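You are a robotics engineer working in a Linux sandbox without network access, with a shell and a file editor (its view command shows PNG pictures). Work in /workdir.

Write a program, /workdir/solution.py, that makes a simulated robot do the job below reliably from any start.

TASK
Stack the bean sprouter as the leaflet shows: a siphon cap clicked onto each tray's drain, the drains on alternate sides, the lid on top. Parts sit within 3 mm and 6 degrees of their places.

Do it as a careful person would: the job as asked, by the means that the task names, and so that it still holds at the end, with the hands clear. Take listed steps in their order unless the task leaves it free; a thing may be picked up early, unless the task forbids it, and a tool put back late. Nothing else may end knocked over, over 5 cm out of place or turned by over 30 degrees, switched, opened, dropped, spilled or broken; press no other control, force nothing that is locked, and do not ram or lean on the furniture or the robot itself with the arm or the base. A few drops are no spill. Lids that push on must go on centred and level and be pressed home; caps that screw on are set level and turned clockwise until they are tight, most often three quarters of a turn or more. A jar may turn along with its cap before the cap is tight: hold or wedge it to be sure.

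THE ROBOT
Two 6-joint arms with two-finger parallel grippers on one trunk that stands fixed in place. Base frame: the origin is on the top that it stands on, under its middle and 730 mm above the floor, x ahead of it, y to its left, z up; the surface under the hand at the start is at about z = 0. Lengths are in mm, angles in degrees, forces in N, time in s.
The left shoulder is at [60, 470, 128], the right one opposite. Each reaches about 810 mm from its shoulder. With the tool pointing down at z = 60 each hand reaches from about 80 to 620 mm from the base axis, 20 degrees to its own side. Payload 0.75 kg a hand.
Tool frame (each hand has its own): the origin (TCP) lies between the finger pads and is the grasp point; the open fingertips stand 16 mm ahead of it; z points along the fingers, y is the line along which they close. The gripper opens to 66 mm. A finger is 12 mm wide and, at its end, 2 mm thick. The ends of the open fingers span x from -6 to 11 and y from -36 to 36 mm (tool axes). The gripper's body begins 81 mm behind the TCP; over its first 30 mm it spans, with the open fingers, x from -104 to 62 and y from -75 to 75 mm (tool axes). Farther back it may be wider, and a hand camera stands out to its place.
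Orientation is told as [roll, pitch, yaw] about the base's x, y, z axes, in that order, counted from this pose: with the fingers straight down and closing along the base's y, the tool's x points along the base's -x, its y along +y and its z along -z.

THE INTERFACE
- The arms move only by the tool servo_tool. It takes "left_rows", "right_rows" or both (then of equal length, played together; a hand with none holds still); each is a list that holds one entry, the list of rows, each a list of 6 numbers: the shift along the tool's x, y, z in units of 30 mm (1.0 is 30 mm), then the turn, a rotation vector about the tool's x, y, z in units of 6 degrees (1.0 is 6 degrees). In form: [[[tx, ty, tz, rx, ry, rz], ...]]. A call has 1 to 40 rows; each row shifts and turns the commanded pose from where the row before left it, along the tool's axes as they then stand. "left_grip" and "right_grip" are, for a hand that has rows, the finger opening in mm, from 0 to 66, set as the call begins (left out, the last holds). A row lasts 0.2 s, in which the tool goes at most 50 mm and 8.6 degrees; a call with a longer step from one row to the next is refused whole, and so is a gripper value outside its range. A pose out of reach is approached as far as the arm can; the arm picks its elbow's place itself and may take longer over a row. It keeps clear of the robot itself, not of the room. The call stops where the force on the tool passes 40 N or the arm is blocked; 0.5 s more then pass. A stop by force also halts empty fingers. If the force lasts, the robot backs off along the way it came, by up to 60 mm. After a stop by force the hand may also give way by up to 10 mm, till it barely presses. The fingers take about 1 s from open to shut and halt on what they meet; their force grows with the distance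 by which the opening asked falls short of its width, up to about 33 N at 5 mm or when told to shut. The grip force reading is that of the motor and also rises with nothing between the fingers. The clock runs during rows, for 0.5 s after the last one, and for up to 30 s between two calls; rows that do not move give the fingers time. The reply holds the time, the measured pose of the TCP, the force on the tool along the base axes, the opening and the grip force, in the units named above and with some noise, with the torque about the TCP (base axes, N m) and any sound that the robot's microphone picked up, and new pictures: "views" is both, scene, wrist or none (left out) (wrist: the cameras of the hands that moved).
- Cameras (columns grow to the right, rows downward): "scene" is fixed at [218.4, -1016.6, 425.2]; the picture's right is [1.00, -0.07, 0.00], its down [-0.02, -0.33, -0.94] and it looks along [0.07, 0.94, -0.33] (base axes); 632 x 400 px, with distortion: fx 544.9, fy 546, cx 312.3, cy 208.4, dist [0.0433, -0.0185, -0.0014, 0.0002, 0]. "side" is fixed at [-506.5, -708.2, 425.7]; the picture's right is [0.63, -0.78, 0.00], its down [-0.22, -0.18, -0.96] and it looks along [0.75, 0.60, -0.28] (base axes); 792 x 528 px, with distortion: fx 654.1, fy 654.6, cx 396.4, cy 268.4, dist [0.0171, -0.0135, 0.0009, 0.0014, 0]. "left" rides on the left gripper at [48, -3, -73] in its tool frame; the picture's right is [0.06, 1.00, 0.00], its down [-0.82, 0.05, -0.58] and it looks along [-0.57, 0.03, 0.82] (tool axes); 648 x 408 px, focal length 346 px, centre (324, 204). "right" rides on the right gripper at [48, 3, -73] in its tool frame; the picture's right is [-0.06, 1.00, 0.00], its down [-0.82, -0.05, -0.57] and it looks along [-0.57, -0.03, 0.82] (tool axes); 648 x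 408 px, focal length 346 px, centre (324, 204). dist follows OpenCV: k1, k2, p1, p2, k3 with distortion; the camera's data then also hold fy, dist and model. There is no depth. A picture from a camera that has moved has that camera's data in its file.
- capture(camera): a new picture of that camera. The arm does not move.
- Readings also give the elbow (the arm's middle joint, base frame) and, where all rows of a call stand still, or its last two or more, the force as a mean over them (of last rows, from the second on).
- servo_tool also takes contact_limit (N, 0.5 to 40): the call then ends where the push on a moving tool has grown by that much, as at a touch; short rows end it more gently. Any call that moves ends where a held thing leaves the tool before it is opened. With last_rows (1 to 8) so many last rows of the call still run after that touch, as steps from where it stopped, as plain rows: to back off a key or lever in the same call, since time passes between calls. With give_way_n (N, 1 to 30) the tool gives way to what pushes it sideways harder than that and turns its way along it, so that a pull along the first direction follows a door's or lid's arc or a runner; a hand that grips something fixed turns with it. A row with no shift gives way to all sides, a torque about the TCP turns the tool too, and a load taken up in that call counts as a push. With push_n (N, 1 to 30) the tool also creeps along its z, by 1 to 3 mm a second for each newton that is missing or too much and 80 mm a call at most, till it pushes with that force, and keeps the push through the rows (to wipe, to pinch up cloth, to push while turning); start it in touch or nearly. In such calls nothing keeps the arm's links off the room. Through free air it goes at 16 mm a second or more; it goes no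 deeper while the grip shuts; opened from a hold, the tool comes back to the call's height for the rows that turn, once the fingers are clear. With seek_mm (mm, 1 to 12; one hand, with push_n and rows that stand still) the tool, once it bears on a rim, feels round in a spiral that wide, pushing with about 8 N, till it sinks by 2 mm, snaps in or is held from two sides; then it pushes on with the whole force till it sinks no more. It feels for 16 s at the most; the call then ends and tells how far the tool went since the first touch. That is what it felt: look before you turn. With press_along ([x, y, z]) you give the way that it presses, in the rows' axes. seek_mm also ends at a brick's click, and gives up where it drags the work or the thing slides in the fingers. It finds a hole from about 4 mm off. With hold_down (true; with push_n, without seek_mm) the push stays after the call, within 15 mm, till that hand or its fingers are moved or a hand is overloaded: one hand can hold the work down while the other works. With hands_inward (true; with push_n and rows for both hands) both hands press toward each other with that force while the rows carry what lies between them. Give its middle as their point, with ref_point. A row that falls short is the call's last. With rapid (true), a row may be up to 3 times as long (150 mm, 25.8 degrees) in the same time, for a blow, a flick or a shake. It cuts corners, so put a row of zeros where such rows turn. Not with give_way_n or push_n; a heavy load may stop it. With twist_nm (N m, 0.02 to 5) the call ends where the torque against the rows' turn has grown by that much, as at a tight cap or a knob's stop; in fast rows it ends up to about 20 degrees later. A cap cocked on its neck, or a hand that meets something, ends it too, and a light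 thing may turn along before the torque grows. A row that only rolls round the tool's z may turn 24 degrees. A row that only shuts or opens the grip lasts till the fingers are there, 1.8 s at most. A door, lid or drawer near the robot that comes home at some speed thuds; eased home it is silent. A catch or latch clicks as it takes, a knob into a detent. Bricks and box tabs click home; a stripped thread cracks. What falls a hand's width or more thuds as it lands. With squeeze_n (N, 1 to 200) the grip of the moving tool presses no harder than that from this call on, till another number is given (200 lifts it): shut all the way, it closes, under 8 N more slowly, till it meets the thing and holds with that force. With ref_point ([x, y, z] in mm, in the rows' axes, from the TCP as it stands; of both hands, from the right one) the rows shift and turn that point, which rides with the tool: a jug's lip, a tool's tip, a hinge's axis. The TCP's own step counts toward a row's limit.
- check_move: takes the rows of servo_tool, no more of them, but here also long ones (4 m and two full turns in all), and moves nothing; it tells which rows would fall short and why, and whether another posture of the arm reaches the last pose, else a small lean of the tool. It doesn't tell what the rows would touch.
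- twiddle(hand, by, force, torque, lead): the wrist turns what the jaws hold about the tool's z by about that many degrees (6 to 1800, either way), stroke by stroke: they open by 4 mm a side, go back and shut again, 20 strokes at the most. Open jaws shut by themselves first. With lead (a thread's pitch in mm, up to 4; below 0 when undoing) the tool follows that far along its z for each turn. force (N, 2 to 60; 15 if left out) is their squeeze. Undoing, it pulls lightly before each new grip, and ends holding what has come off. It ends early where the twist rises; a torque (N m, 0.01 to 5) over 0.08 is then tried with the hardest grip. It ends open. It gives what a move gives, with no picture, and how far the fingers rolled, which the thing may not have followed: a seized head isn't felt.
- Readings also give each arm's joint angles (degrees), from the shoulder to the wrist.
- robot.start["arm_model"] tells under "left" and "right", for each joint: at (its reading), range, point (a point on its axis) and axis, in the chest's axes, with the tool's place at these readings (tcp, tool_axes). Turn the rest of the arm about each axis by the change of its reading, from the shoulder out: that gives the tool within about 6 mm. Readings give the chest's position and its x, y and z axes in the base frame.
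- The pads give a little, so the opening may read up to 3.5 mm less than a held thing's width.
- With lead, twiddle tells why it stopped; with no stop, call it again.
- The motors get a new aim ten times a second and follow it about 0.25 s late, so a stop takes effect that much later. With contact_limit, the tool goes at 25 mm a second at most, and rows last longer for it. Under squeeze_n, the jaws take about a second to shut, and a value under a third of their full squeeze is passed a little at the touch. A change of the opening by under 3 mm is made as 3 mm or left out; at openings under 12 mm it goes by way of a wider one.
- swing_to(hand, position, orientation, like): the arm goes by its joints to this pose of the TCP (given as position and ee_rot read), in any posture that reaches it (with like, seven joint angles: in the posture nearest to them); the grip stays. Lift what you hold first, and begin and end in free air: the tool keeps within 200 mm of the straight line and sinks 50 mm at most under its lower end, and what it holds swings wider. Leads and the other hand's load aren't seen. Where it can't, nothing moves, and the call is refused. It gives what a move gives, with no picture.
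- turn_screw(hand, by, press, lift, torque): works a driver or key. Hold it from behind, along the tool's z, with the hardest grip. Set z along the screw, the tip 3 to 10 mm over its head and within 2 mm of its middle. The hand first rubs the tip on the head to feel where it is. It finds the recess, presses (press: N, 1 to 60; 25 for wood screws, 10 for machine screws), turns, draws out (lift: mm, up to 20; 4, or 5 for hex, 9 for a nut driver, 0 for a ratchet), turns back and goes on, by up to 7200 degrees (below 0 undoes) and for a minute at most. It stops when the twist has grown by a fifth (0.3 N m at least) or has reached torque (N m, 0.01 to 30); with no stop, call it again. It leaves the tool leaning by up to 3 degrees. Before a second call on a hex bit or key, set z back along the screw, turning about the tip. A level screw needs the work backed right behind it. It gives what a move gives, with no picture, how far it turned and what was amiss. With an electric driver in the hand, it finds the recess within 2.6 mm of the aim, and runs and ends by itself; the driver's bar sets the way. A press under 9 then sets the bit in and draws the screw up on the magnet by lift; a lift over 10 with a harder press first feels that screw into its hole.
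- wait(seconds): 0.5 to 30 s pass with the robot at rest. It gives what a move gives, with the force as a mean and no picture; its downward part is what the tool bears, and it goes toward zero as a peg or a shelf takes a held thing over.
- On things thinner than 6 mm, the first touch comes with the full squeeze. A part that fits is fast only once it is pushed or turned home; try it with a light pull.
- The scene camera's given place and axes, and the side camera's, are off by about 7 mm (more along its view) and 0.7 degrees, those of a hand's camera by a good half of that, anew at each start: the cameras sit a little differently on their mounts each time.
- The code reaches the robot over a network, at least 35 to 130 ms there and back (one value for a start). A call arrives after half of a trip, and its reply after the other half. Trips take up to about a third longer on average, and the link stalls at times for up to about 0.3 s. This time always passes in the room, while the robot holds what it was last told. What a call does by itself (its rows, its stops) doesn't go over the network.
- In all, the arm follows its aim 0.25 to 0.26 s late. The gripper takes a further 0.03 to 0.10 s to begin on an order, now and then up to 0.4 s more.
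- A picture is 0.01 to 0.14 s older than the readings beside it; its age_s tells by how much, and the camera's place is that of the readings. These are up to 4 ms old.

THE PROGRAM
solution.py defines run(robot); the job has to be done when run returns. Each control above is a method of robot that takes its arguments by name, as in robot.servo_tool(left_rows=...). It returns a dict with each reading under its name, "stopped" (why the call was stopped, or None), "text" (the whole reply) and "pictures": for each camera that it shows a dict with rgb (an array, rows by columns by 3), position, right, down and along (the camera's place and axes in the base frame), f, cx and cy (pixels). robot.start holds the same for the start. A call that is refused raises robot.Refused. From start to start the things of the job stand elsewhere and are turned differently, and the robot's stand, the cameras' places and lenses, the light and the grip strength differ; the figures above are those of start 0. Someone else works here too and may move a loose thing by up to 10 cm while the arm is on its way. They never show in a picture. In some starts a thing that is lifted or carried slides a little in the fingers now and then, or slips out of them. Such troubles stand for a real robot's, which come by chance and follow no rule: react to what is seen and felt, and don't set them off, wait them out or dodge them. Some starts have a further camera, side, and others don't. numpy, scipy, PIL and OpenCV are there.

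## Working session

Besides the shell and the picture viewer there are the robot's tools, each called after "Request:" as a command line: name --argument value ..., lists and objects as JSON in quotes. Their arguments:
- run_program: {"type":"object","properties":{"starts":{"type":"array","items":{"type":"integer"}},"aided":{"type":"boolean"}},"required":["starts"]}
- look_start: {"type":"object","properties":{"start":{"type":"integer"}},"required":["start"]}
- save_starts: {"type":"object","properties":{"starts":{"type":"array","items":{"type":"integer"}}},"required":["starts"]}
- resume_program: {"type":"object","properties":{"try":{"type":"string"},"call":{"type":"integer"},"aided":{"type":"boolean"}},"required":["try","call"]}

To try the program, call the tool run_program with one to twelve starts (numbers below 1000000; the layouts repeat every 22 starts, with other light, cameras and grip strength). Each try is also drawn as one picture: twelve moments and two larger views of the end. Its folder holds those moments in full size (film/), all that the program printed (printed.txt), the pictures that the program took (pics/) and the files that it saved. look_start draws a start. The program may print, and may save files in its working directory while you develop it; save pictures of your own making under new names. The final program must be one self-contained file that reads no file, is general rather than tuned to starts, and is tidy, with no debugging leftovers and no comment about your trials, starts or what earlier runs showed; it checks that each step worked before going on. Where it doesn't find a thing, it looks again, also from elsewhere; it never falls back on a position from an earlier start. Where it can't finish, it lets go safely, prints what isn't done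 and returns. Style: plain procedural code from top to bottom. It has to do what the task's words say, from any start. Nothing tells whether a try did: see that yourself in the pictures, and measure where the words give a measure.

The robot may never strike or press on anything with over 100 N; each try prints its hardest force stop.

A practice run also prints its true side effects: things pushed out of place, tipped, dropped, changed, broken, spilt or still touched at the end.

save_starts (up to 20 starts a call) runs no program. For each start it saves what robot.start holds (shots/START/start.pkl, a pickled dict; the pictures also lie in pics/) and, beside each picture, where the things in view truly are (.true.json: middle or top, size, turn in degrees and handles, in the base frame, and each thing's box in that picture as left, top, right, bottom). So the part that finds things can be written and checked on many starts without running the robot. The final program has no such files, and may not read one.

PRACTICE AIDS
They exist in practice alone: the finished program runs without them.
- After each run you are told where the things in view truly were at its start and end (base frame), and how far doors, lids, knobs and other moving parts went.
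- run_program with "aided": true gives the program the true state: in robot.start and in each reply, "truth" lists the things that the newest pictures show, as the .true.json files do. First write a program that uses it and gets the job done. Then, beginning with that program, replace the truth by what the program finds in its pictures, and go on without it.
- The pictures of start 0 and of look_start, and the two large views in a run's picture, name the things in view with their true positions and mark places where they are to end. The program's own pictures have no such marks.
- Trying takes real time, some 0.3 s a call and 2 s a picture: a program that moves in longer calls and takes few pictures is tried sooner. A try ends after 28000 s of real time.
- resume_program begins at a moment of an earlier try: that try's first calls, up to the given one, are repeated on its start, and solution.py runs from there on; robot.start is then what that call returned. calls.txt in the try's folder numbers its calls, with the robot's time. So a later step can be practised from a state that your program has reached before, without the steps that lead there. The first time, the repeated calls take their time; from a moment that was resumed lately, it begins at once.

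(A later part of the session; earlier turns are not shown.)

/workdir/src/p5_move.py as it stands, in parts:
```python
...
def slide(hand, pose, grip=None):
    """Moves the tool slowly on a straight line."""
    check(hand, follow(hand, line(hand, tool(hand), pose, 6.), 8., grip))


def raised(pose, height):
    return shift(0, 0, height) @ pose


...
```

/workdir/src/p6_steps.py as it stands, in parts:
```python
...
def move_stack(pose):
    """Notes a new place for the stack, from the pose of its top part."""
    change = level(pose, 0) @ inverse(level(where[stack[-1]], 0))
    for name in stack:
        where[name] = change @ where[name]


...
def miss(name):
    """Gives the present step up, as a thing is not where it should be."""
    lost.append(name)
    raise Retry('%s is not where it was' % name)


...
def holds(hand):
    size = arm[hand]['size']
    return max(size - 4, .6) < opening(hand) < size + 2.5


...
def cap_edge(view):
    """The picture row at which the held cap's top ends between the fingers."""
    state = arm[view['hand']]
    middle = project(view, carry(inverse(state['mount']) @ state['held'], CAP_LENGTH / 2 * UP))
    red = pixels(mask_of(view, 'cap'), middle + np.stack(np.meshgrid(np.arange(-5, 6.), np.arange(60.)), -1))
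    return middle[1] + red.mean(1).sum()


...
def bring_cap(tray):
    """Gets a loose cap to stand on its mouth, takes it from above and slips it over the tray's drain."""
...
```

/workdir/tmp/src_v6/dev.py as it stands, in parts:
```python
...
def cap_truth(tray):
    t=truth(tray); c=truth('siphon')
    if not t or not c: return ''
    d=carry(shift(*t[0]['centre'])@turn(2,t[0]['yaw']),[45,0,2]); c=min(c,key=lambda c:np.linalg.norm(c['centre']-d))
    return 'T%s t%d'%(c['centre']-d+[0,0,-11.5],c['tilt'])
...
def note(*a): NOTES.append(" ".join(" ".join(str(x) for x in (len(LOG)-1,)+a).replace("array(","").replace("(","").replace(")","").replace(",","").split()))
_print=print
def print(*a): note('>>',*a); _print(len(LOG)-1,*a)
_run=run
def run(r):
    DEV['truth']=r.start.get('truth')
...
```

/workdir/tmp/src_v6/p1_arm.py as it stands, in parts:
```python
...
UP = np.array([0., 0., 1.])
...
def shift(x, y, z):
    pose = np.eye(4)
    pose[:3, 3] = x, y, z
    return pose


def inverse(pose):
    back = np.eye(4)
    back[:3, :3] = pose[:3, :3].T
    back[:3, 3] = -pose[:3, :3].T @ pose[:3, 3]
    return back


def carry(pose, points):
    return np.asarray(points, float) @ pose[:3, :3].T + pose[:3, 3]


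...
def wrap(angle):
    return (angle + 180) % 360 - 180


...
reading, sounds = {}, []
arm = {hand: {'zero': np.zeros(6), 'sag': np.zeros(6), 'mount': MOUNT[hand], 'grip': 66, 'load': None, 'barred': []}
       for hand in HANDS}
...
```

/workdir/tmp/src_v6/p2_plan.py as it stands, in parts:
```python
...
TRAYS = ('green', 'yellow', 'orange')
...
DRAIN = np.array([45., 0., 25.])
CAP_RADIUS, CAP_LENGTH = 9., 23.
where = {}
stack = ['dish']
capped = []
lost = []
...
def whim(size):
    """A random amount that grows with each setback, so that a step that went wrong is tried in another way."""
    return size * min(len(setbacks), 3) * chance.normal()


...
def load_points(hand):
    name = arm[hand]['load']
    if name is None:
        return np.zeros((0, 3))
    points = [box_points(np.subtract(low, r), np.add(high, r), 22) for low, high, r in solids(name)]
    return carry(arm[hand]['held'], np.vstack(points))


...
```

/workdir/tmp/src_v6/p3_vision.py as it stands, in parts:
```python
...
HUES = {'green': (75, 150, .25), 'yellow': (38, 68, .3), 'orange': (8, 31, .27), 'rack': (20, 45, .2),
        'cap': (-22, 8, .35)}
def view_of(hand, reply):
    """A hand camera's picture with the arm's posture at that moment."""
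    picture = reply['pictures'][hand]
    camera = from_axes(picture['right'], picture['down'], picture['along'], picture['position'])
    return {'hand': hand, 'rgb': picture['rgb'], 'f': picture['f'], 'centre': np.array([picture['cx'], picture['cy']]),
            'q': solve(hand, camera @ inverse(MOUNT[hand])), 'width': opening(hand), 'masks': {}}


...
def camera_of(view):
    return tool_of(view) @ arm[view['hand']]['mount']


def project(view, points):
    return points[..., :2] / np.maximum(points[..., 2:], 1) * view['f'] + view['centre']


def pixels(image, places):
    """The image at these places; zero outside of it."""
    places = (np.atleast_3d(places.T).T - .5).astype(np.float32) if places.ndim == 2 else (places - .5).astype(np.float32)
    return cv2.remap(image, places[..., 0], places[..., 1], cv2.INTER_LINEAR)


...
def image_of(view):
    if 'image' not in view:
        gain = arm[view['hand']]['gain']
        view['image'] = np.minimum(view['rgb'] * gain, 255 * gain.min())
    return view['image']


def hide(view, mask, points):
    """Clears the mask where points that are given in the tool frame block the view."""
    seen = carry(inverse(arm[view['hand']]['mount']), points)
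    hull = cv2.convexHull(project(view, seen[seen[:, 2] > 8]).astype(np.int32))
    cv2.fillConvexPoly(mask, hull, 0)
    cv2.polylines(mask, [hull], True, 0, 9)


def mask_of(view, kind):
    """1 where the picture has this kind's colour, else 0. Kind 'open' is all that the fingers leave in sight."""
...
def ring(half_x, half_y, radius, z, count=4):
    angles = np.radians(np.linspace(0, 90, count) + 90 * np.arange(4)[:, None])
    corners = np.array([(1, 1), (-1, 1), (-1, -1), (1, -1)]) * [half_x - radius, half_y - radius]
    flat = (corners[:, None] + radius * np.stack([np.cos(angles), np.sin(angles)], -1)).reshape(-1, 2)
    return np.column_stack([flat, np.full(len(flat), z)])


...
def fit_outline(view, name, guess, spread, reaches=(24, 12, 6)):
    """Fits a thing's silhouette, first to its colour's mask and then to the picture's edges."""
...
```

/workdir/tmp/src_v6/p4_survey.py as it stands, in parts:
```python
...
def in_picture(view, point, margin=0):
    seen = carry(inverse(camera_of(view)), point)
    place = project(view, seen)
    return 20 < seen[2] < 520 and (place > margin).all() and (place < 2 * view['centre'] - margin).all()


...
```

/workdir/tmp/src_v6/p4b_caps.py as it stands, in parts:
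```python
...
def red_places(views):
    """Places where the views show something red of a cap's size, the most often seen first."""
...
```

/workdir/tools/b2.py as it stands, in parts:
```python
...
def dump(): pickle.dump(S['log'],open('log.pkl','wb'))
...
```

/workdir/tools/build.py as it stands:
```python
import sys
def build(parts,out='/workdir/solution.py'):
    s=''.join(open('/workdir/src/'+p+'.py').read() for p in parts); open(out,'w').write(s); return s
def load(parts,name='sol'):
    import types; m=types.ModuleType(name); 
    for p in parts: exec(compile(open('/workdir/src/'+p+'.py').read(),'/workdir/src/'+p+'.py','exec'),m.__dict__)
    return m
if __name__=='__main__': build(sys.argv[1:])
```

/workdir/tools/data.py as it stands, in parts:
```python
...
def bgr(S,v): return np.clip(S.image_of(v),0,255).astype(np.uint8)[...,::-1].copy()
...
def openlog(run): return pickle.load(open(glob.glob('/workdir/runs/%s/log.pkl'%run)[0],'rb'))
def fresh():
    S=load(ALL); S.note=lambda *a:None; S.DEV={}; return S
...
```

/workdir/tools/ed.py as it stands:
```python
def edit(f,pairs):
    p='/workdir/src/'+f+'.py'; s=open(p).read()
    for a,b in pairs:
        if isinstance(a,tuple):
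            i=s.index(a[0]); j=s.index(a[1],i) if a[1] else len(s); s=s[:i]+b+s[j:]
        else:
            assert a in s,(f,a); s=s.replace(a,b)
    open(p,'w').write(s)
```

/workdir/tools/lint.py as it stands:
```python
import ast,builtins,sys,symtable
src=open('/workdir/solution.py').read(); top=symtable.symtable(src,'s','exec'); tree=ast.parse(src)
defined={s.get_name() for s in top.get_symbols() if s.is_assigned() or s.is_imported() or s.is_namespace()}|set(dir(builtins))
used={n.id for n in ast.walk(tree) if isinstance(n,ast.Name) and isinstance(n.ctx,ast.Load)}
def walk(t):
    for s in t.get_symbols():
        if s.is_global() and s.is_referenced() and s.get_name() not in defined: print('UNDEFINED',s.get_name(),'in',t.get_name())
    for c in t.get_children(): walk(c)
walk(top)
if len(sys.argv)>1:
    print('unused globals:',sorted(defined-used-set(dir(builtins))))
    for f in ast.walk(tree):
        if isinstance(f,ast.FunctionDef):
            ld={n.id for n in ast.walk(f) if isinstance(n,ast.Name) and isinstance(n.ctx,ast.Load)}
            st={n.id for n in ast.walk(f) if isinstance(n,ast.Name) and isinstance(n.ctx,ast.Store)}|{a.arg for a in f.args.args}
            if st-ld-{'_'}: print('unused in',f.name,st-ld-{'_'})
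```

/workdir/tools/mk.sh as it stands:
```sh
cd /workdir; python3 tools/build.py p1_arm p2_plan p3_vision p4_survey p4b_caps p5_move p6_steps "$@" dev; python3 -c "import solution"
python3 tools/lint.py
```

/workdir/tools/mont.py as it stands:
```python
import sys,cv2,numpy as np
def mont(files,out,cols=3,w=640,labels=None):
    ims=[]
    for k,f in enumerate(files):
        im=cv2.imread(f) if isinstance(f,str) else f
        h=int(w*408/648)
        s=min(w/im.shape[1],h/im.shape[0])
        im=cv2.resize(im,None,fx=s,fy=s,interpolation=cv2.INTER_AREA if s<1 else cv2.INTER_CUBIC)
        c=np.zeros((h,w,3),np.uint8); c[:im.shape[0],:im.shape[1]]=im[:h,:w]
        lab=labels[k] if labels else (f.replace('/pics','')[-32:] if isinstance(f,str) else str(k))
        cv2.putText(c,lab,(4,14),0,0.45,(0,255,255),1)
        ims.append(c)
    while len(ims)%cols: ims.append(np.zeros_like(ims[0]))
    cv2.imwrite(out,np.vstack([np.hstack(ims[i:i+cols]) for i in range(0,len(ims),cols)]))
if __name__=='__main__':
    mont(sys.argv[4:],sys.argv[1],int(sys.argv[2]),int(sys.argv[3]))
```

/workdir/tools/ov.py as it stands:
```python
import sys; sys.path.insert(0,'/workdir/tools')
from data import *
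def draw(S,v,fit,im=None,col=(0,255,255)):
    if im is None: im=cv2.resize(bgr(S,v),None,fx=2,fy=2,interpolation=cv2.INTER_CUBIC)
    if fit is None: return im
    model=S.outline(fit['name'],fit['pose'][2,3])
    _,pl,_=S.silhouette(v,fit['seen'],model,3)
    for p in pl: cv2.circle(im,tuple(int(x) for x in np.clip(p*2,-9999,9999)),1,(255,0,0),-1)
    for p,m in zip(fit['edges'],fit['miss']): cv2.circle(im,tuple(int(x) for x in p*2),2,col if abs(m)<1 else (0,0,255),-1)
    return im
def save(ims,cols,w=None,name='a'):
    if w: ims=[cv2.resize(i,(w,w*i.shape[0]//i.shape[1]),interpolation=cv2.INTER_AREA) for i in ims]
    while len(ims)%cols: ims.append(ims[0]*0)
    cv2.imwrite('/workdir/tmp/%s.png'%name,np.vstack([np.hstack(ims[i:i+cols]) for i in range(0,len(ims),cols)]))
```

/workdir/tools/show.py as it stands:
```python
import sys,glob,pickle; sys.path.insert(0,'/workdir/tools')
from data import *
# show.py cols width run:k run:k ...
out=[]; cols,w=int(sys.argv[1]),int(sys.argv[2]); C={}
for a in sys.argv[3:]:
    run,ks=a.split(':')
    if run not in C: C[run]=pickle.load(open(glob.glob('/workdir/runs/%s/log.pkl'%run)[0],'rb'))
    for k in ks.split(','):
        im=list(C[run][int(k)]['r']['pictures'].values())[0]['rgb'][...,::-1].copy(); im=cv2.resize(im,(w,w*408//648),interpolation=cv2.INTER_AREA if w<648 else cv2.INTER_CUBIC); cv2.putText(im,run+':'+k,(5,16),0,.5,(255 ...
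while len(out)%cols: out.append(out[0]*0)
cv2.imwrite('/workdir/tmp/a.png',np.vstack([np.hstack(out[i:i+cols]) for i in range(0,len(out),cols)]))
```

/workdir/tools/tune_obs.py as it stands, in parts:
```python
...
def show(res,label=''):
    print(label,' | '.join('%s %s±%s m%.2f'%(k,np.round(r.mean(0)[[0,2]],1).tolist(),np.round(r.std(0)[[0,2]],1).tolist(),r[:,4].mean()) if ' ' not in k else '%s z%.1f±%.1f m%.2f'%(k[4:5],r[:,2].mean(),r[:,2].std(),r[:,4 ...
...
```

View /workdir/tmp/a.png

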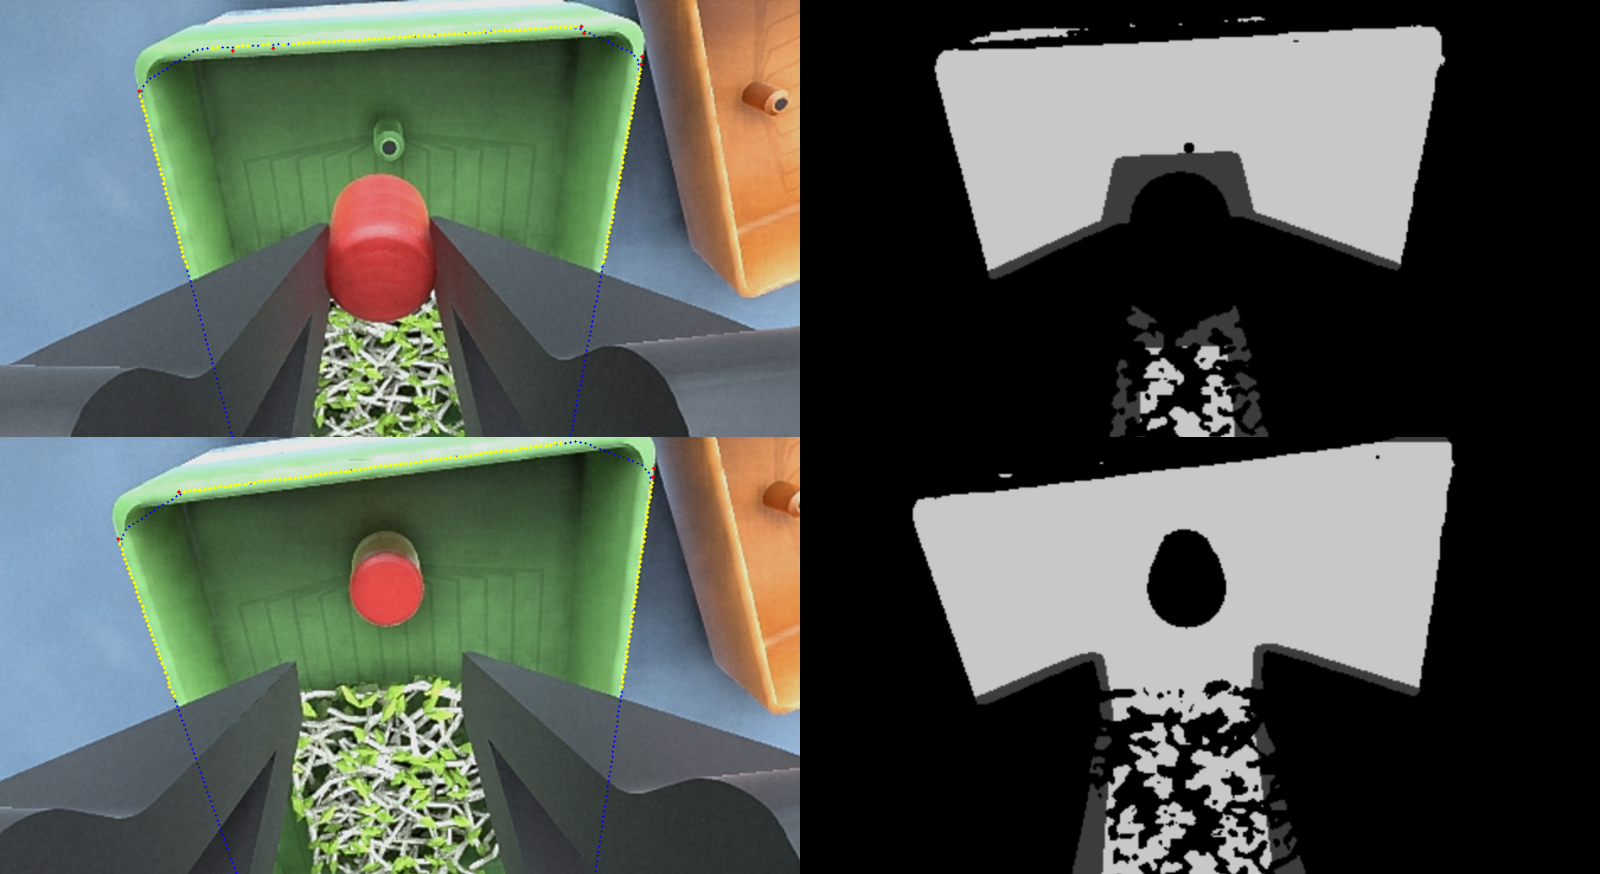

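```bash
cd /workdir && cat tools/ev_cache.py | head -60; cat > tools/mk_press.py <<'E'
import sys,os; sys.path.insert(0,'/workdir/tools')
from data import *
out=[]
for d in sorted(glob.glob('/workdir/runs/02[6-9]_start*')+glob.glob('/workdir/runs/0[3-9]?_start*')):
    if not os.path.exists(d+'/log.pkl'): continue
    L=openlog(os.path.basename(d))
    for k,e in enumerate(L):
        if e['name']=='capture' and e['tag'].split(' ')[0] in ('press','hover','lifted') and 'state' in e:
            out.append(dict(e,run=os.path.basename(d),k=k,rd={q:v for q,v in [x for x in L[:k+1] if x['name']!='capture'][-1]['r'].items() if q!='pictures'}))
pickle.dump(out,open('/workdir/tmp/press.pkl','wb')); print(len(out))
E
export OMP_NUM_THREADS=1; python3 tools/mk_press.py; cat >> tools/data.py <<'E'
def load_(S,e):
    S.where.clear(); S.where.update(e['where']); S.stack[:],S.capped[:],S.lost[:]=e['state']
    for h in S.HANDS: S.arm[h].update(e['arm'][h])
    S.reading.update(e['rd']); return S.view_of(e['args']['camera'],e['r'])
E
cat > tmp/q.py <<'E'
import sys,os; sys.path.insert(0,'/workdir/tools')
from ov import *
S=fresh(); D=pickle.load(open('/workdir/tmp/press.pkl','rb'))
def hsv(v,p):
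    im=cv2.GaussianBlur(S.image_of(v),(0,0),.8); h=cv2.cvtColor(im/255,cv2.COLOR_RGB2HSV)
    for x,y in p: print(v['rgb'][y,x],im[y,x].round(),h[y,x])
for e in D:
    if e['run']=='033_start70' and e['k']==154: hsv(load_(S,e),[(300,8),(300,12),(300,16),(300,20),(300,24),(350,12),(400,10),(230,20)])
    if e['run']=='033_start84' and e['k']==383: hsv(load_(S,e),[(310,170),(310,180),(310,190),(310,200),(300,190),(310,30),(310,70)])
ims=[]
for e in D:
    if e['tag'].startswith('press'):
        v=load_(S,e); tray=e['tag'].split()[1]
        p=S.project(v,S.carry(S.inverse(S.camera_of(v))@S.where[tray],S.DRAIN)).astype(int)
        im=cv2.copyMakeBorder(bgr(S,v),100,100,100,100,0)[p[1]+55:p[1]+155,p[0]+50:p[0]+150]
        ims.append(im.copy())
print(len(ims)); save(ims,15)
E
python3 tmp/q.py
```

```text
import sys; sys.path.insert(0,'/workdir/tools')
from data import *
import os
# caches the pictures that go with notes of the given kinds: ev_cache.py out kinds(comma) runs...
out=[]; kinds=sys.argv[2].split(',')
for pat in sys.argv[3:]:
    for d in sorted(glob.glob('/workdir/runs/'+pat)):
        run=os.path.basename(d); L=openlog(run); step=''
        lines=open(d+'/notes.txt').read().split('\n') if os.path.exists(d+'/notes.txt') else open(d+'/printed.txt').read().split('\n')
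        for l in lines:
            w=l.split()
            if len(w)<2 or not w[0].isdigit(): continue
            if w[1]=='==': step=' '.join(w[2:])
            kind='abovecap' if w[1:3]==['above','cap'] else w[1]
            k=int(w[0])
            if kind in kinds and L[k]['name']=='capture':
                j=k
                while L[j]['name']=='capture': j-=1
                out.append((run,k,kind,step,[dict(name='x',r={a:b for a,b in L[j]['r'].items() if a!='pictures'}),L[k]]))
pickle.dump(out,open('/workdir/tmp/%s.pkl'%sys.argv[1],'wb')); print(len(out))
561
[254 255 253] [227. 230. 230.] [178.3    0.01   0.9 ]
[203 250 202] [183. 230. 211.] [156.18   0.21   0.9 ]
[197 249 171] [178. 230. 180.] [122.84   0.23   0.9 ]
[234 255 203] [207. 230. 208.] [124.63   0.1    0.9 ]
[207 249 177] [186. 230. 186.] [119.54   0.19   0.9 ]
[191 243 173] [174. 230. 184.] [131.4    0.25   0.9 ]
[196 246 172] [179. 230. 183.] [125.36   0.22   0.9 ]
[190 241 168] [168. 230. 173.] [124.71   0.27   0.9 ]
[134  86  86] [129.  85.  92.] [350.79   0.34   0.51]
[152 102 102] [146. 101. 109.] [349.23   0.31   0.57]
[168 115 114] [161. 114. 122.] [349.79   0.29   0.63]
[186 128 127] [180. 129. 137.] [349.53   0.28   0.7 ]
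[161 117 117] [156. 117. 126.] [346.42   0.25   0.61]
[133  89  71] [129.  88.  76.] [13.71  0.41  0.5 ]
[209 143 108] [202. 144. 117.] [19.01  0.42  0.79]
142
```

View /workdir/tmp/a.png

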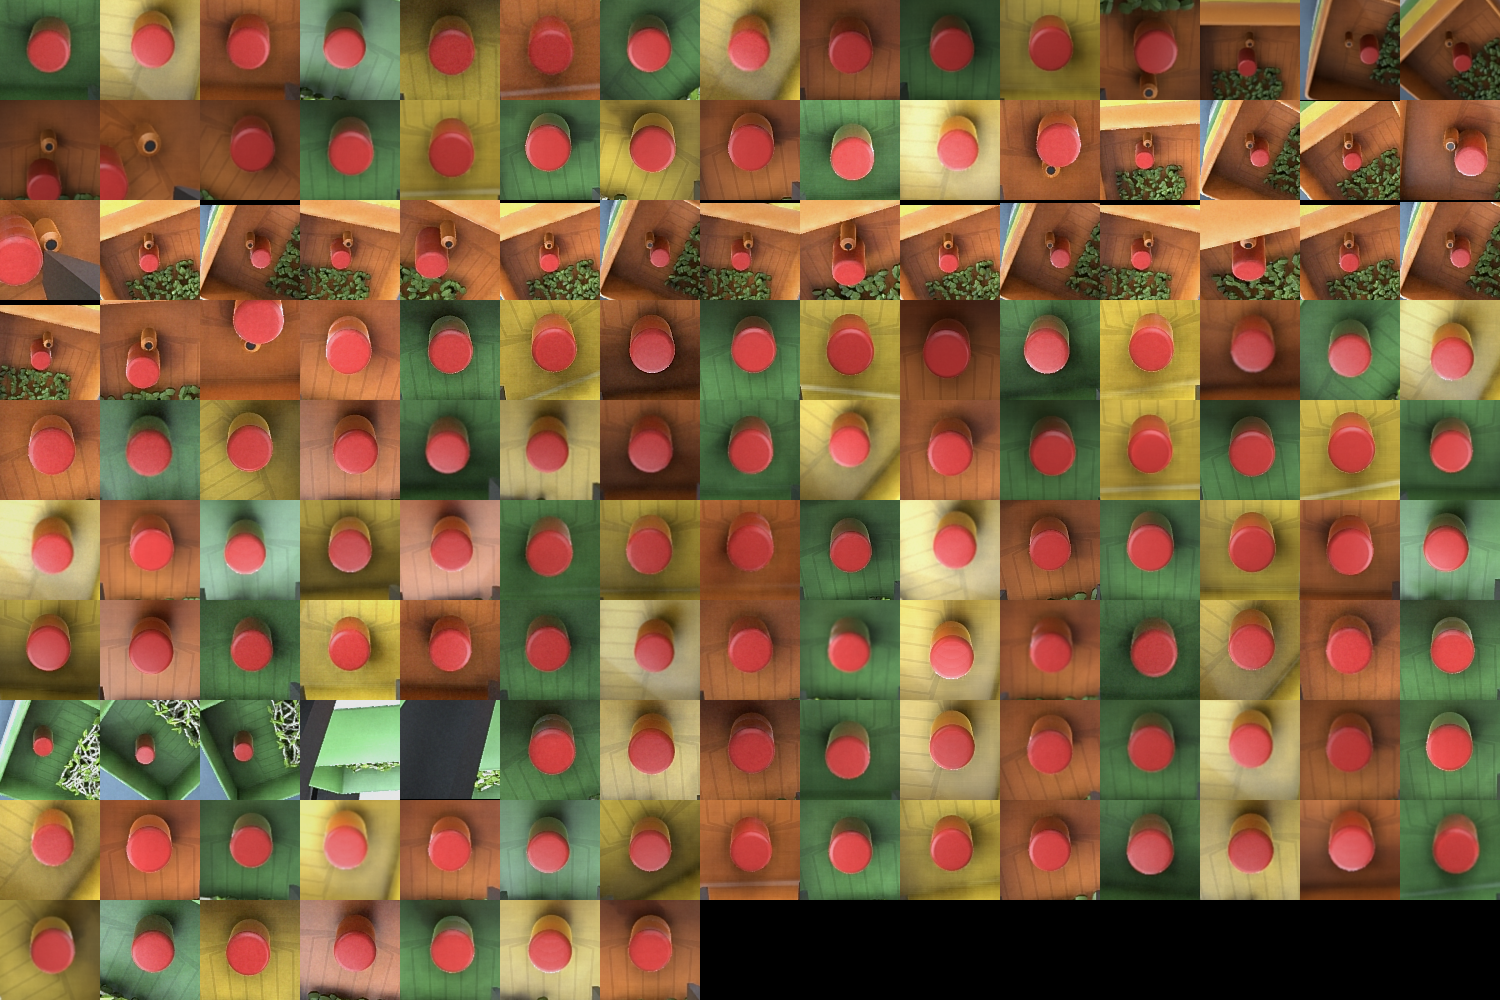

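```bash
cd /workdir && cat > tmp/e.py <<'E'
import sys; sys.path.insert(0,'/workdir/tools')
from ed import edit
edit('p3_vision',[
(('''            low, high, least = HUES[kind]''','''    view['masks'][kind] = mask.astype'''),'''            low, high, least = HUES[kind]
            if kind in TRAYS:
                glare = cv2.dilate(view['rgb'][..., int(kind == 'green')], np.ones((3, 3))) > 245
                high, least = high + 20 * glare * (kind != 'yellow'), least - .17 * glare
            elif kind == 'cap':
                least = least - .17 * (hue > 330) * (hue < 357) * (value > .35)
            mask = ((hue - low) % 360 < high - low) & (saturation > least) & (value > .1)
'''),
(('def hole_offset(view, pose):','''    colour = cv2.GaussianBlur(np.ptp'''),'''def round_drain(view, pose, height, half_x, half_y):
    """A fine grid of steps from a tray's drain, and the colours that the view shows there at this height above it."""
    steps = np.stack(np.meshgrid(np.arange(-half_x, half_x, .25), np.arange(-half_y, half_y, .25), [0.]), -1)[:, :, 0]
    return steps, pixels(image_of(view), project(view, carry(inverse(camera_of(view)) @ pose, DRAIN + height * UP + steps)))


def cap_offset(view, pose):
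    """How far the round top of a cap lies from a tray's drain; None if none shows near it."""
    steps, patch = round_drain(view, pose, 8, 30, 30)
    hue, saturation, _ = cv2.split(cv2.cvtColor(cv2.GaussianBlur(patch, (0, 0), 1) / 255, cv2.COLOR_RGB2HSV))
    redness = np.clip(1 - wrap(hue) / 18, 0, 1) * (np.abs(wrap(hue)) < 45) * (saturation > .12)
    radius = np.hypot(*np.mgrid[-12:12.1:.25, -12:12.1:.25])
    disc, around = radius < 8.7, (radius > 8.7) & (radius < 12)
    score = cv2.filter2D(redness, -1, disc / disc.sum() - around / around.sum())
    return steps.reshape(-1, 3)[score.argmax()] if score.max() > .35 else None


def hole_offset(view, pose):
    """How far the grey hole of a tray's drain lies from where this pose has it; None if it does not show."""
    steps, patch = round_drain(view, pose, -1, 24, 12)
''')])
E
python3 tmp/e.py; cat > tmp/q.py <<'E'
import sys,os; sys.path.insert(0,'/workdir/tools')
from ov import *
S=fresh(); D=pickle.load(open('/workdir/tmp/press.pkl','rb'))
ims=[]; sc=[]
of=cv2.filter2D
def f2(*a,**k):
    r=of(*a,**k); sc.append(r.max()); return r
S.cv2.filter2D=f2
for e in D:
    if e['tag'].startswith('press'):
        v=load_(S,e); tray=e['tag'].split()[1]
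        if not S.in_picture(v,S.carry(S.where[tray],S.DRAIN)): continue
        f=S.fit_outline(v,tray,S.where[tray],(8,8,2,.5,.5,3),(40,20,10,6))
        pose=f['pose'] if f else S.where[tray]
        o=S.cap_offset(v,pose); C=S.inverse(S.camera_of(v))@pose
        im=cv2.resize(bgr(S,v),None,fx=1,fy=1)
        if o is not None:
            for q in S.project(v,S.carry(C,S.DRAIN+o+S.ring(8.7,8.7,8.7,8,5))): cv2.circle(im,tuple(int(x) for x in q),1,(255,255,0),-1)
        p=S.project(v,S.carry(C,S.DRAIN)).astype(int)
        im=cv2.copyMakeBorder(im,100,100,100,100,0)[p[1]+55:p[1]+155,p[0]+50:p[0]+150].copy()
        cv2.putText(im,'%.2f %s'%(sc[-1],'-' if o is None else '%.1f'%np.linalg.norm(o)),(1,11),0,.42,(255,255,255)); 
        if not f: cv2.putText(im,'nofit',(1,95),0,.42,(255,255,255))
        ims.append(im)
print(len(ims)); save(ims,15)
E
export OMP_NUM_THREADS=1; time python3 tmp/q.py
```

```text
142
real	0m6.227s
user	0m5.163s
sys	0m0.885s
```

View /workdir/tmp/a.png

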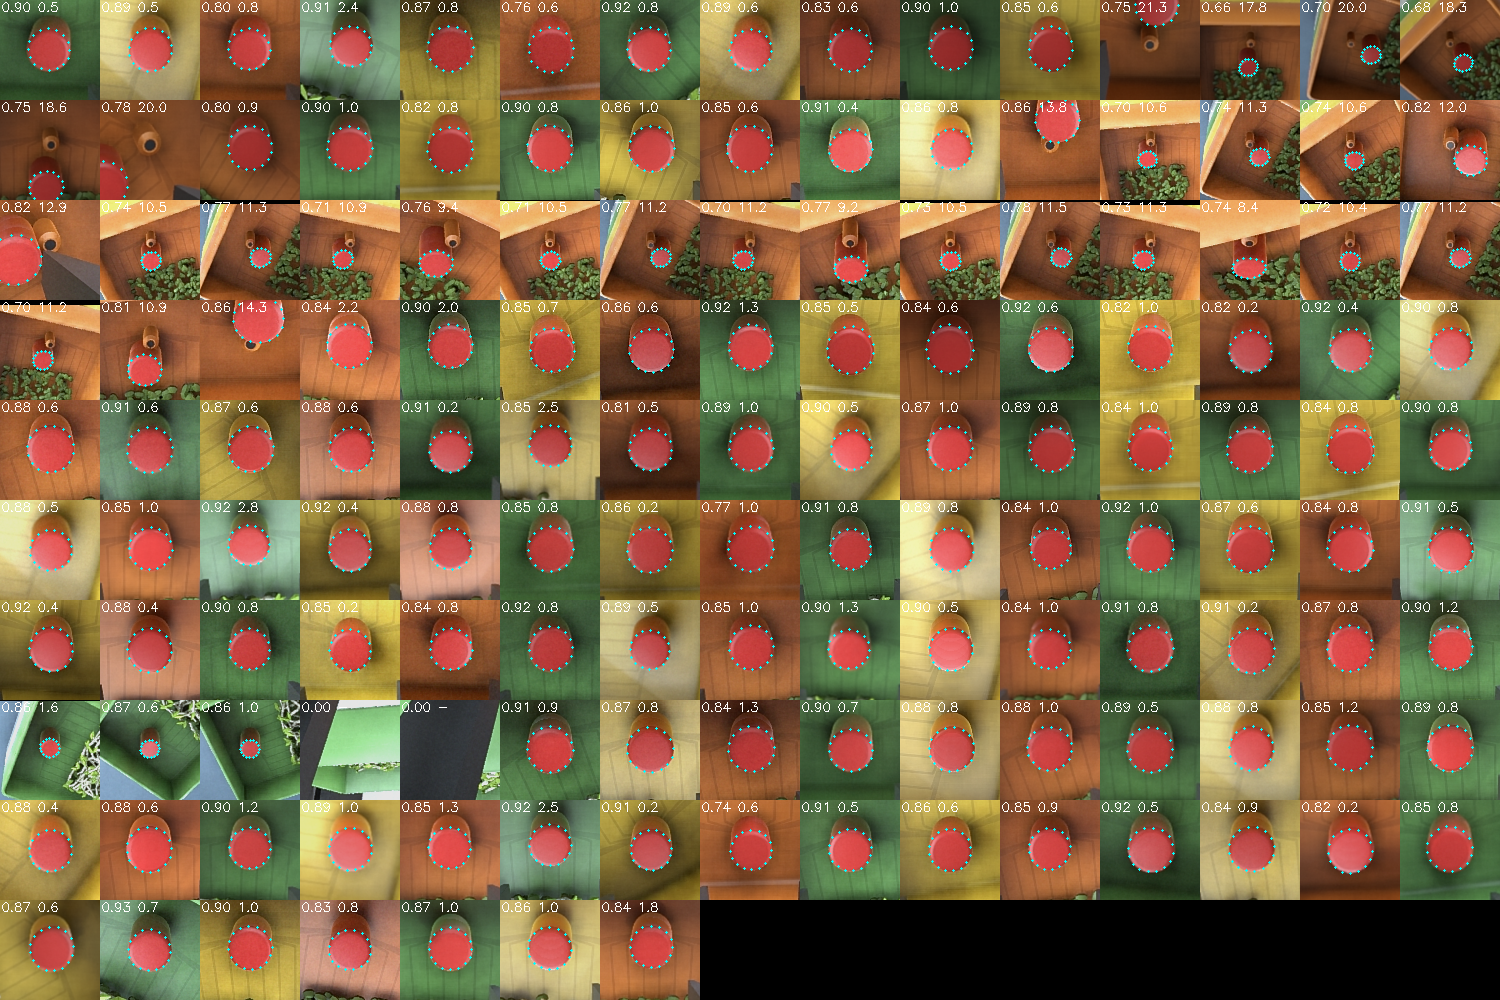

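```bash
cd /workdir && cat > tmp/e.py <<'E'
import sys; sys.path.insert(0,'/workdir/tools')
from ed import edit
edit('p3_vision',[('score.max() > .35 else','score.max() > .45 else')])
edit('p6_steps',[
('''def see_drain(view, tray):
    """Notes the stack's place from a picture that shows a part of the top tray, and gives the top of its drain."""''',
'''def see_tray(view, tray):
    """Notes the stack's place from a picture of the top tray's drain end, and gives that tray's pose."""'''),
('''    move_stack(pose)
    return carry(pose, DRAIN)''','''    move_stack(pose)
    return pose'''),
('''goal[:3, 3] = see_drain(view, tray)''','''goal[:3, 3] = carry(see_tray(view, tray), DRAIN)'''),
(('''    drain = see_drain(view, tray)
''','''    slide(hand, raised(pose, 10), 0)'''),'''    seen = see_tray(view, tray)
    offset = cap_offset(view, seen)
    note('  on drain', hand, offset, cap_truth(tray))
    if offset is None or np.linalg.norm(offset) > 8:
        capped.remove(tray)
        name = next(name for name in CAPS if name not in where)
        where[name] = shift(*expected)
        miss(name)
    pose = shift(*carry(seen, DRAIN + offset) - expected) @ pose
'''),
('''    for place in red_places(views):
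        names = [name for name in ('cap0', 'cap1', 'cap2') if name not in where]
''','''    tray = stack[-1]
    if tray in TRAYS and tray not in capped:
        offsets = [cap_offset(view, where[tray]) for view in views if in_picture(view, carry(where[tray], DRAIN))]
        offsets = [offset for offset in offsets if offset is not None]
        if offsets and np.linalg.norm(np.median(offsets, 0)) < 6:
            capped.append(tray)
    for place in red_places(views):
        names = [name for name in CAPS if name not in where]
'''),
('''    return [name for name in where if name.startswith('cap')]''','''    return [name for name in CAPS if name in where]'''),
('''    if tray not in capped:
        sounds.clear()
        bring_cap(tray)''','''    if tray not in capped:
        bring_cap(tray)'''),
('''    stack.append(name)
    move_stack(pose)''','''    stack.append(name)
    move_stack(pose)
    sounds.clear()'''),
('''    mouth, edge = shift(0, 0, -CAP_LENGTH / 2), None
''','''    mouth, edge, doubted = shift(0, 0, -CAP_LENGTH / 2), None, False
'''),
('''        if abs(cap_edge(view) - edge) > 4 or not holds('right'):
''','''        doubted = not doubted and abs(cap_edge(view) - edge) > 4
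        if doubted or not holds('right'):
'''),
])
edit('p2_plan',[('''BELOW = {''','''CAPS = ('cap0', 'cap1', 'cap2')
BELOW = {''')])
edit('p5_move',[('''(size - 18) / 2 - (tilt / 30) ** 2, width''','''(size - 18) / 2 - (tilt / 30) ** 2 + whim(1), width''')])
E
python3 tmp/e.py; sh tools/mk.sh; grep -n "startswith('cap')" src/p*.py; cat > tmp/q.py <<'E'
import sys,os; sys.path.insert(0,'/workdir/tools')
from ov import *
S=fresh(); D=pickle.load(open('/workdir/tmp/press.pkl','rb'))
# slip check and tray fits on all logged hover pictures
edge=None; E=[]; H=[]
for i,e in enumerate(D):
    if e['run']<'031': continue
    if e['tag']=='lifted' and i+1<len(D):
        v=load_(S,e); S.arm['right']['held']=D[i+1]['arm']['right']['held']; edge=S.cap_edge(v)
    if e['tag'].startswith('hover') and S.arm['right']['load']:
        v=load_(S,e); d=S.cap_edge(v)-edge; E.append(d); tray=e['tag'].split()[1]
        S.hide(v,S.mask_of(v,'open'),S.load_points('right'))
        f=S.fit_outline(v,tray,S.where[tray],(8,8,2,.5,.5,3),(40,20,10,6)); o=f and S.hole_offset(v,f['pose'])
        H.append(np.nan if o is None else np.linalg.norm(o))
        if abs(d)>3 or o is None or np.linalg.norm(o)>2: print(e['run'],e['k'],'%.1f'%d,f and round(f['match'],2),o)
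print(len(E),np.percentile(E,[5,50,95]),np.nanpercentile(H,[50,90,100]))
E
export OMP_NUM_THREADS=1; time python3 tmp/q.py
```

```text
src/p2_plan.py:36:    if name.startswith('cap'):
src/p3_vision.py:161:    if name.startswith('cap'):
src/p3_vision.py:228:    spread, step = np.array(spread, float), 1.5 if name.startswith('cap') else 3
src/p6_steps.py:113:    hand, views = nearer_hand(place - [0, 60 * name.startswith('cap'), 0]), []
src/p6_steps.py:114:    if name.startswith('cap'):
src/p6_steps.py:207:        spins = range(0, 360, 30) if name.startswith('cap') else [0]
031_start26 150 -6.5 0.99 [ 0.05 -0.01  0.  ]
031_start26 352 -1.0 0.98 None
031_start42 242 0.8 0.73 [ 2.1  -0.12  0.  ]
032_start41 396 5.2 0.87 None
032_start41 402 2.3 0.77 None
032_start56 386 0.1 0.98 [ 3.57 -0.09  0.  ]
032_start59 163 -3.1 0.95 [ 0.16 -0.04  0.  ]
032_start59 179 -3.4 0.95 [ 0.19 -0.04  0.  ]
032_start65 132 -1.1 0.98 [ 2.97 -0.07  0.  ]
033_start70 234 0.2 0.97 None
033_start70 244 1.4 0.9 None
033_start70 253 7.3 0.85 None
033_start70 263 7.5 0.97 None
033_start70 272 7.3 0.91 None
033_start70 283 7.3 0.96 None
033_start70 295 7.6 0.88 None
033_start70 333 -0.1 0.28 None
033_start70 396 -0.7 0.81 None
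033_start70 406 0.0 0.8 None
033_start70 416 -0.7 0.89 None
033_start70 429 0.1 0.88 None
033_start70 439 2.0 0.9 None
033_start74 249 0.4 0.97 None
033_start79 141 -8.7 0.98 [ 0.47 -0.02  0.  ]
033_start79 146 -4.1 0.67 [ 1.79 -0.05  0.  ]
033_start84 857 -4.0 0.99 [ 0.89 -0.02  0.  ]
033_start85 283 -0.5 1.0 None
189 [-2.17 -0.15  1.98] [0.52 1.02 3.57]
real	0m7.676s
user	0m7.134s
sys	0m0.513s
```

```bash
cd /workdir && export OMP_NUM_THREADS=1; python3 tools/show.py 3 560 031_start26:352,150 032_start41:396,402 033_start74:249 033_start85:283 033_start79:141,146 032_start56:386; cat tools/ev_survey_cache.py tools/ev_survey.py; ls -la tmp/*.pkl
```

```text
import sys; sys.path.insert(0,'/workdir/tools')
from data import *
import os
# caches the survey pictures of each run under tmp/sv/
os.makedirs('/workdir/tmp/sv',exist_ok=True)
for pat in sys.argv[1:]:
    for d in sorted(glob.glob('/workdir/runs/'+pat)):
        run=os.path.basename(d)
        if os.path.exists('/workdir/tmp/sv/%s.pkl'%run): continue
        L=openlog(run); S=fresh(); V=[]
        for k,e in enumerate(L[:48]):
            if e['name']=='capture' and not e['where']:
                S.reading.update(L[k-1]['r']); V.append(S.view_of(e['args']['camera'],e['r']))
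        pickle.dump((V,true_poses(S,L[:48])),open('/workdir/tmp/sv/%s.pkl'%run,'wb'))
import sys; sys.path.insert(0,'/workdir/tools')
from data import *
for f in sorted(sum((glob.glob('/workdir/tmp/sv/%s.pkl'%p) for p in sys.argv[1:]),[])):
    S=fresh(); V,T=pickle.load(open(f,'rb')); t=time.time(); S.make_sense_of(V); ok=S.note_caps(V); row=f[16:-4]+' %.0fs'%(time.time()-t)
    for n in list(S.TOP)+['rack','leaflet']:
        if n not in S.where: row+=' %s MISSING'%n; continue
        if n not in T: continue
        d=np.linalg.norm((S.where[n]-T[n])[:2,3]); a=S.wrap(S.heading(S.where[n][:3,0])-S.heading(T[n][:3,0])); a=a if n in S.TRAYS else S.wrap(2*a)/2
        row+=' %s %.0f/%.0f'%(n[0],d,a)
    C=[np.array(T[k]['centre']) for k in T if k.startswith('cap')]
    print(row,'caps',ok,[round(min(np.linalg.norm(S.where[c][:3,3]-x) for x in C)) for c in S.loose_caps()],flush=True)
-rw-r--r-- 1 agent agent    160999 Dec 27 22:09 tmp/R.pkl
-rw-r--r-- 1 agent agent  15210848 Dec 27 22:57 tmp/base.pkl
-rw-r--r-- 1 agent agent 483715379 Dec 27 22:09 tmp/boxes.pkl
-rw-r--r-- 1 agent agent   3259137 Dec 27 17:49 tmp/cal.pkl
-rw-r--r-- 1 agent agent    101071 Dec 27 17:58 tmp/fric.pkl
-rw-r--r-- 1 agent agent     13093 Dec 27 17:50 tmp/geo.pkl
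-rw-r--r-- 1 agent agent     13093 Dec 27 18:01 tmp/geo2.pkl
-rw-r--r-- 1 agent agent 112801604 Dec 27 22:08 tmp/hover.pkl
-rw-r--r-- 1 agent agent     35388 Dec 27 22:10 tmp/layouts.pkl
-rw-r--r-- 1 agent agent   1605483 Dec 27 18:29 tmp/lin.pkl
-rw-r--r-- 1 agent agent  53737605 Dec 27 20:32 tmp/look.pkl
-rw-r--r-- 1 agent agent  68061976 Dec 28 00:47 tmp/mid.pkl
-rw-r--r-- 1 agent agent      3829 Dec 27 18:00 tmp/mounts.pkl
-rw-r--r-- 1 agent agent 183321757 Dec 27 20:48 tmp/obs.pkl
-rw-r--r-- 1 agent agent 448693168 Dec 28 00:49 tmp/press.pkl
-rw-r--r-- 1 agent agent     80781 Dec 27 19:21 tmp/self.pkl
-rw-r--r-- 1 agent agent    329406 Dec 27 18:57 tmp/sv0.pkl
-rw-r--r-- 1 agent agent    343751 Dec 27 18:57 tmp/sv1.pkl
-rw-r--r-- 1 agent agent    329612 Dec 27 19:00 tmp/sv10.pkl
-rw-r--r-- 1 agent agent    310259 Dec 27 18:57 tmp/sv11.pkl
-rw-r--r-- 1 agent agent    325426 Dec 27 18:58 tmp/sv12.pkl
-rw-r--r-- 1 agent agent    354552 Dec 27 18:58 tmp/sv13.pkl
-rw-r--r-- 1 agent agent    292068 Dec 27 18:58 tmp/sv14.pkl
-rw-r--r-- 1 agent agent    316847 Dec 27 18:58 tmp/sv15.pkl
-rw-r--r-- 1 agent agent    338756 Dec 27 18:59 tmp/sv16.pkl
-rw-r--r-- 1 agent agent    291821 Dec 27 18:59 tmp/sv17.pkl
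-rw-r--r-- 1 agent agent    336270 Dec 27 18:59 tmp/sv18.pkl
-rw-r--r-- 1 agent agent    338698 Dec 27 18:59 tmp/sv19.pkl
-rw-r--r-- 1 agent agent    306416 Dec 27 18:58 tmp/sv2.pkl
-rw-r--r-- 1 agent agent    285229 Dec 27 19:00 tmp/sv20.pkl
-rw-r--r-- 1 agent agent    298094 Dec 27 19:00 tmp/sv21.pkl
-rw-r--r-- 1 agent agent    334772 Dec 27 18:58 tmp/sv3.pkl
-rw-r--r-- 1 agent agent    316797 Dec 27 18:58 tmp/sv4.pkl
-rw-r--r-- 1 agent agent    296871 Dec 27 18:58 tmp/sv5.pkl
-rw-r--r-- 1 agent agent    323970 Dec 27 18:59 tmp/sv6.pkl
-rw-r--r-- 1 agent agent    329047 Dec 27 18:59 tmp/sv7.pkl
-rw-r--r-- 1 agent agent    301161 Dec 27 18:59 tmp/sv8.pkl
-rw-r--r-- 1 agent agent    308718 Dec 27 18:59 tmp/sv9.pkl
-rw-r--r-- 1 agent agent     35388 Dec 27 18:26 tmp/truth.pkl
```

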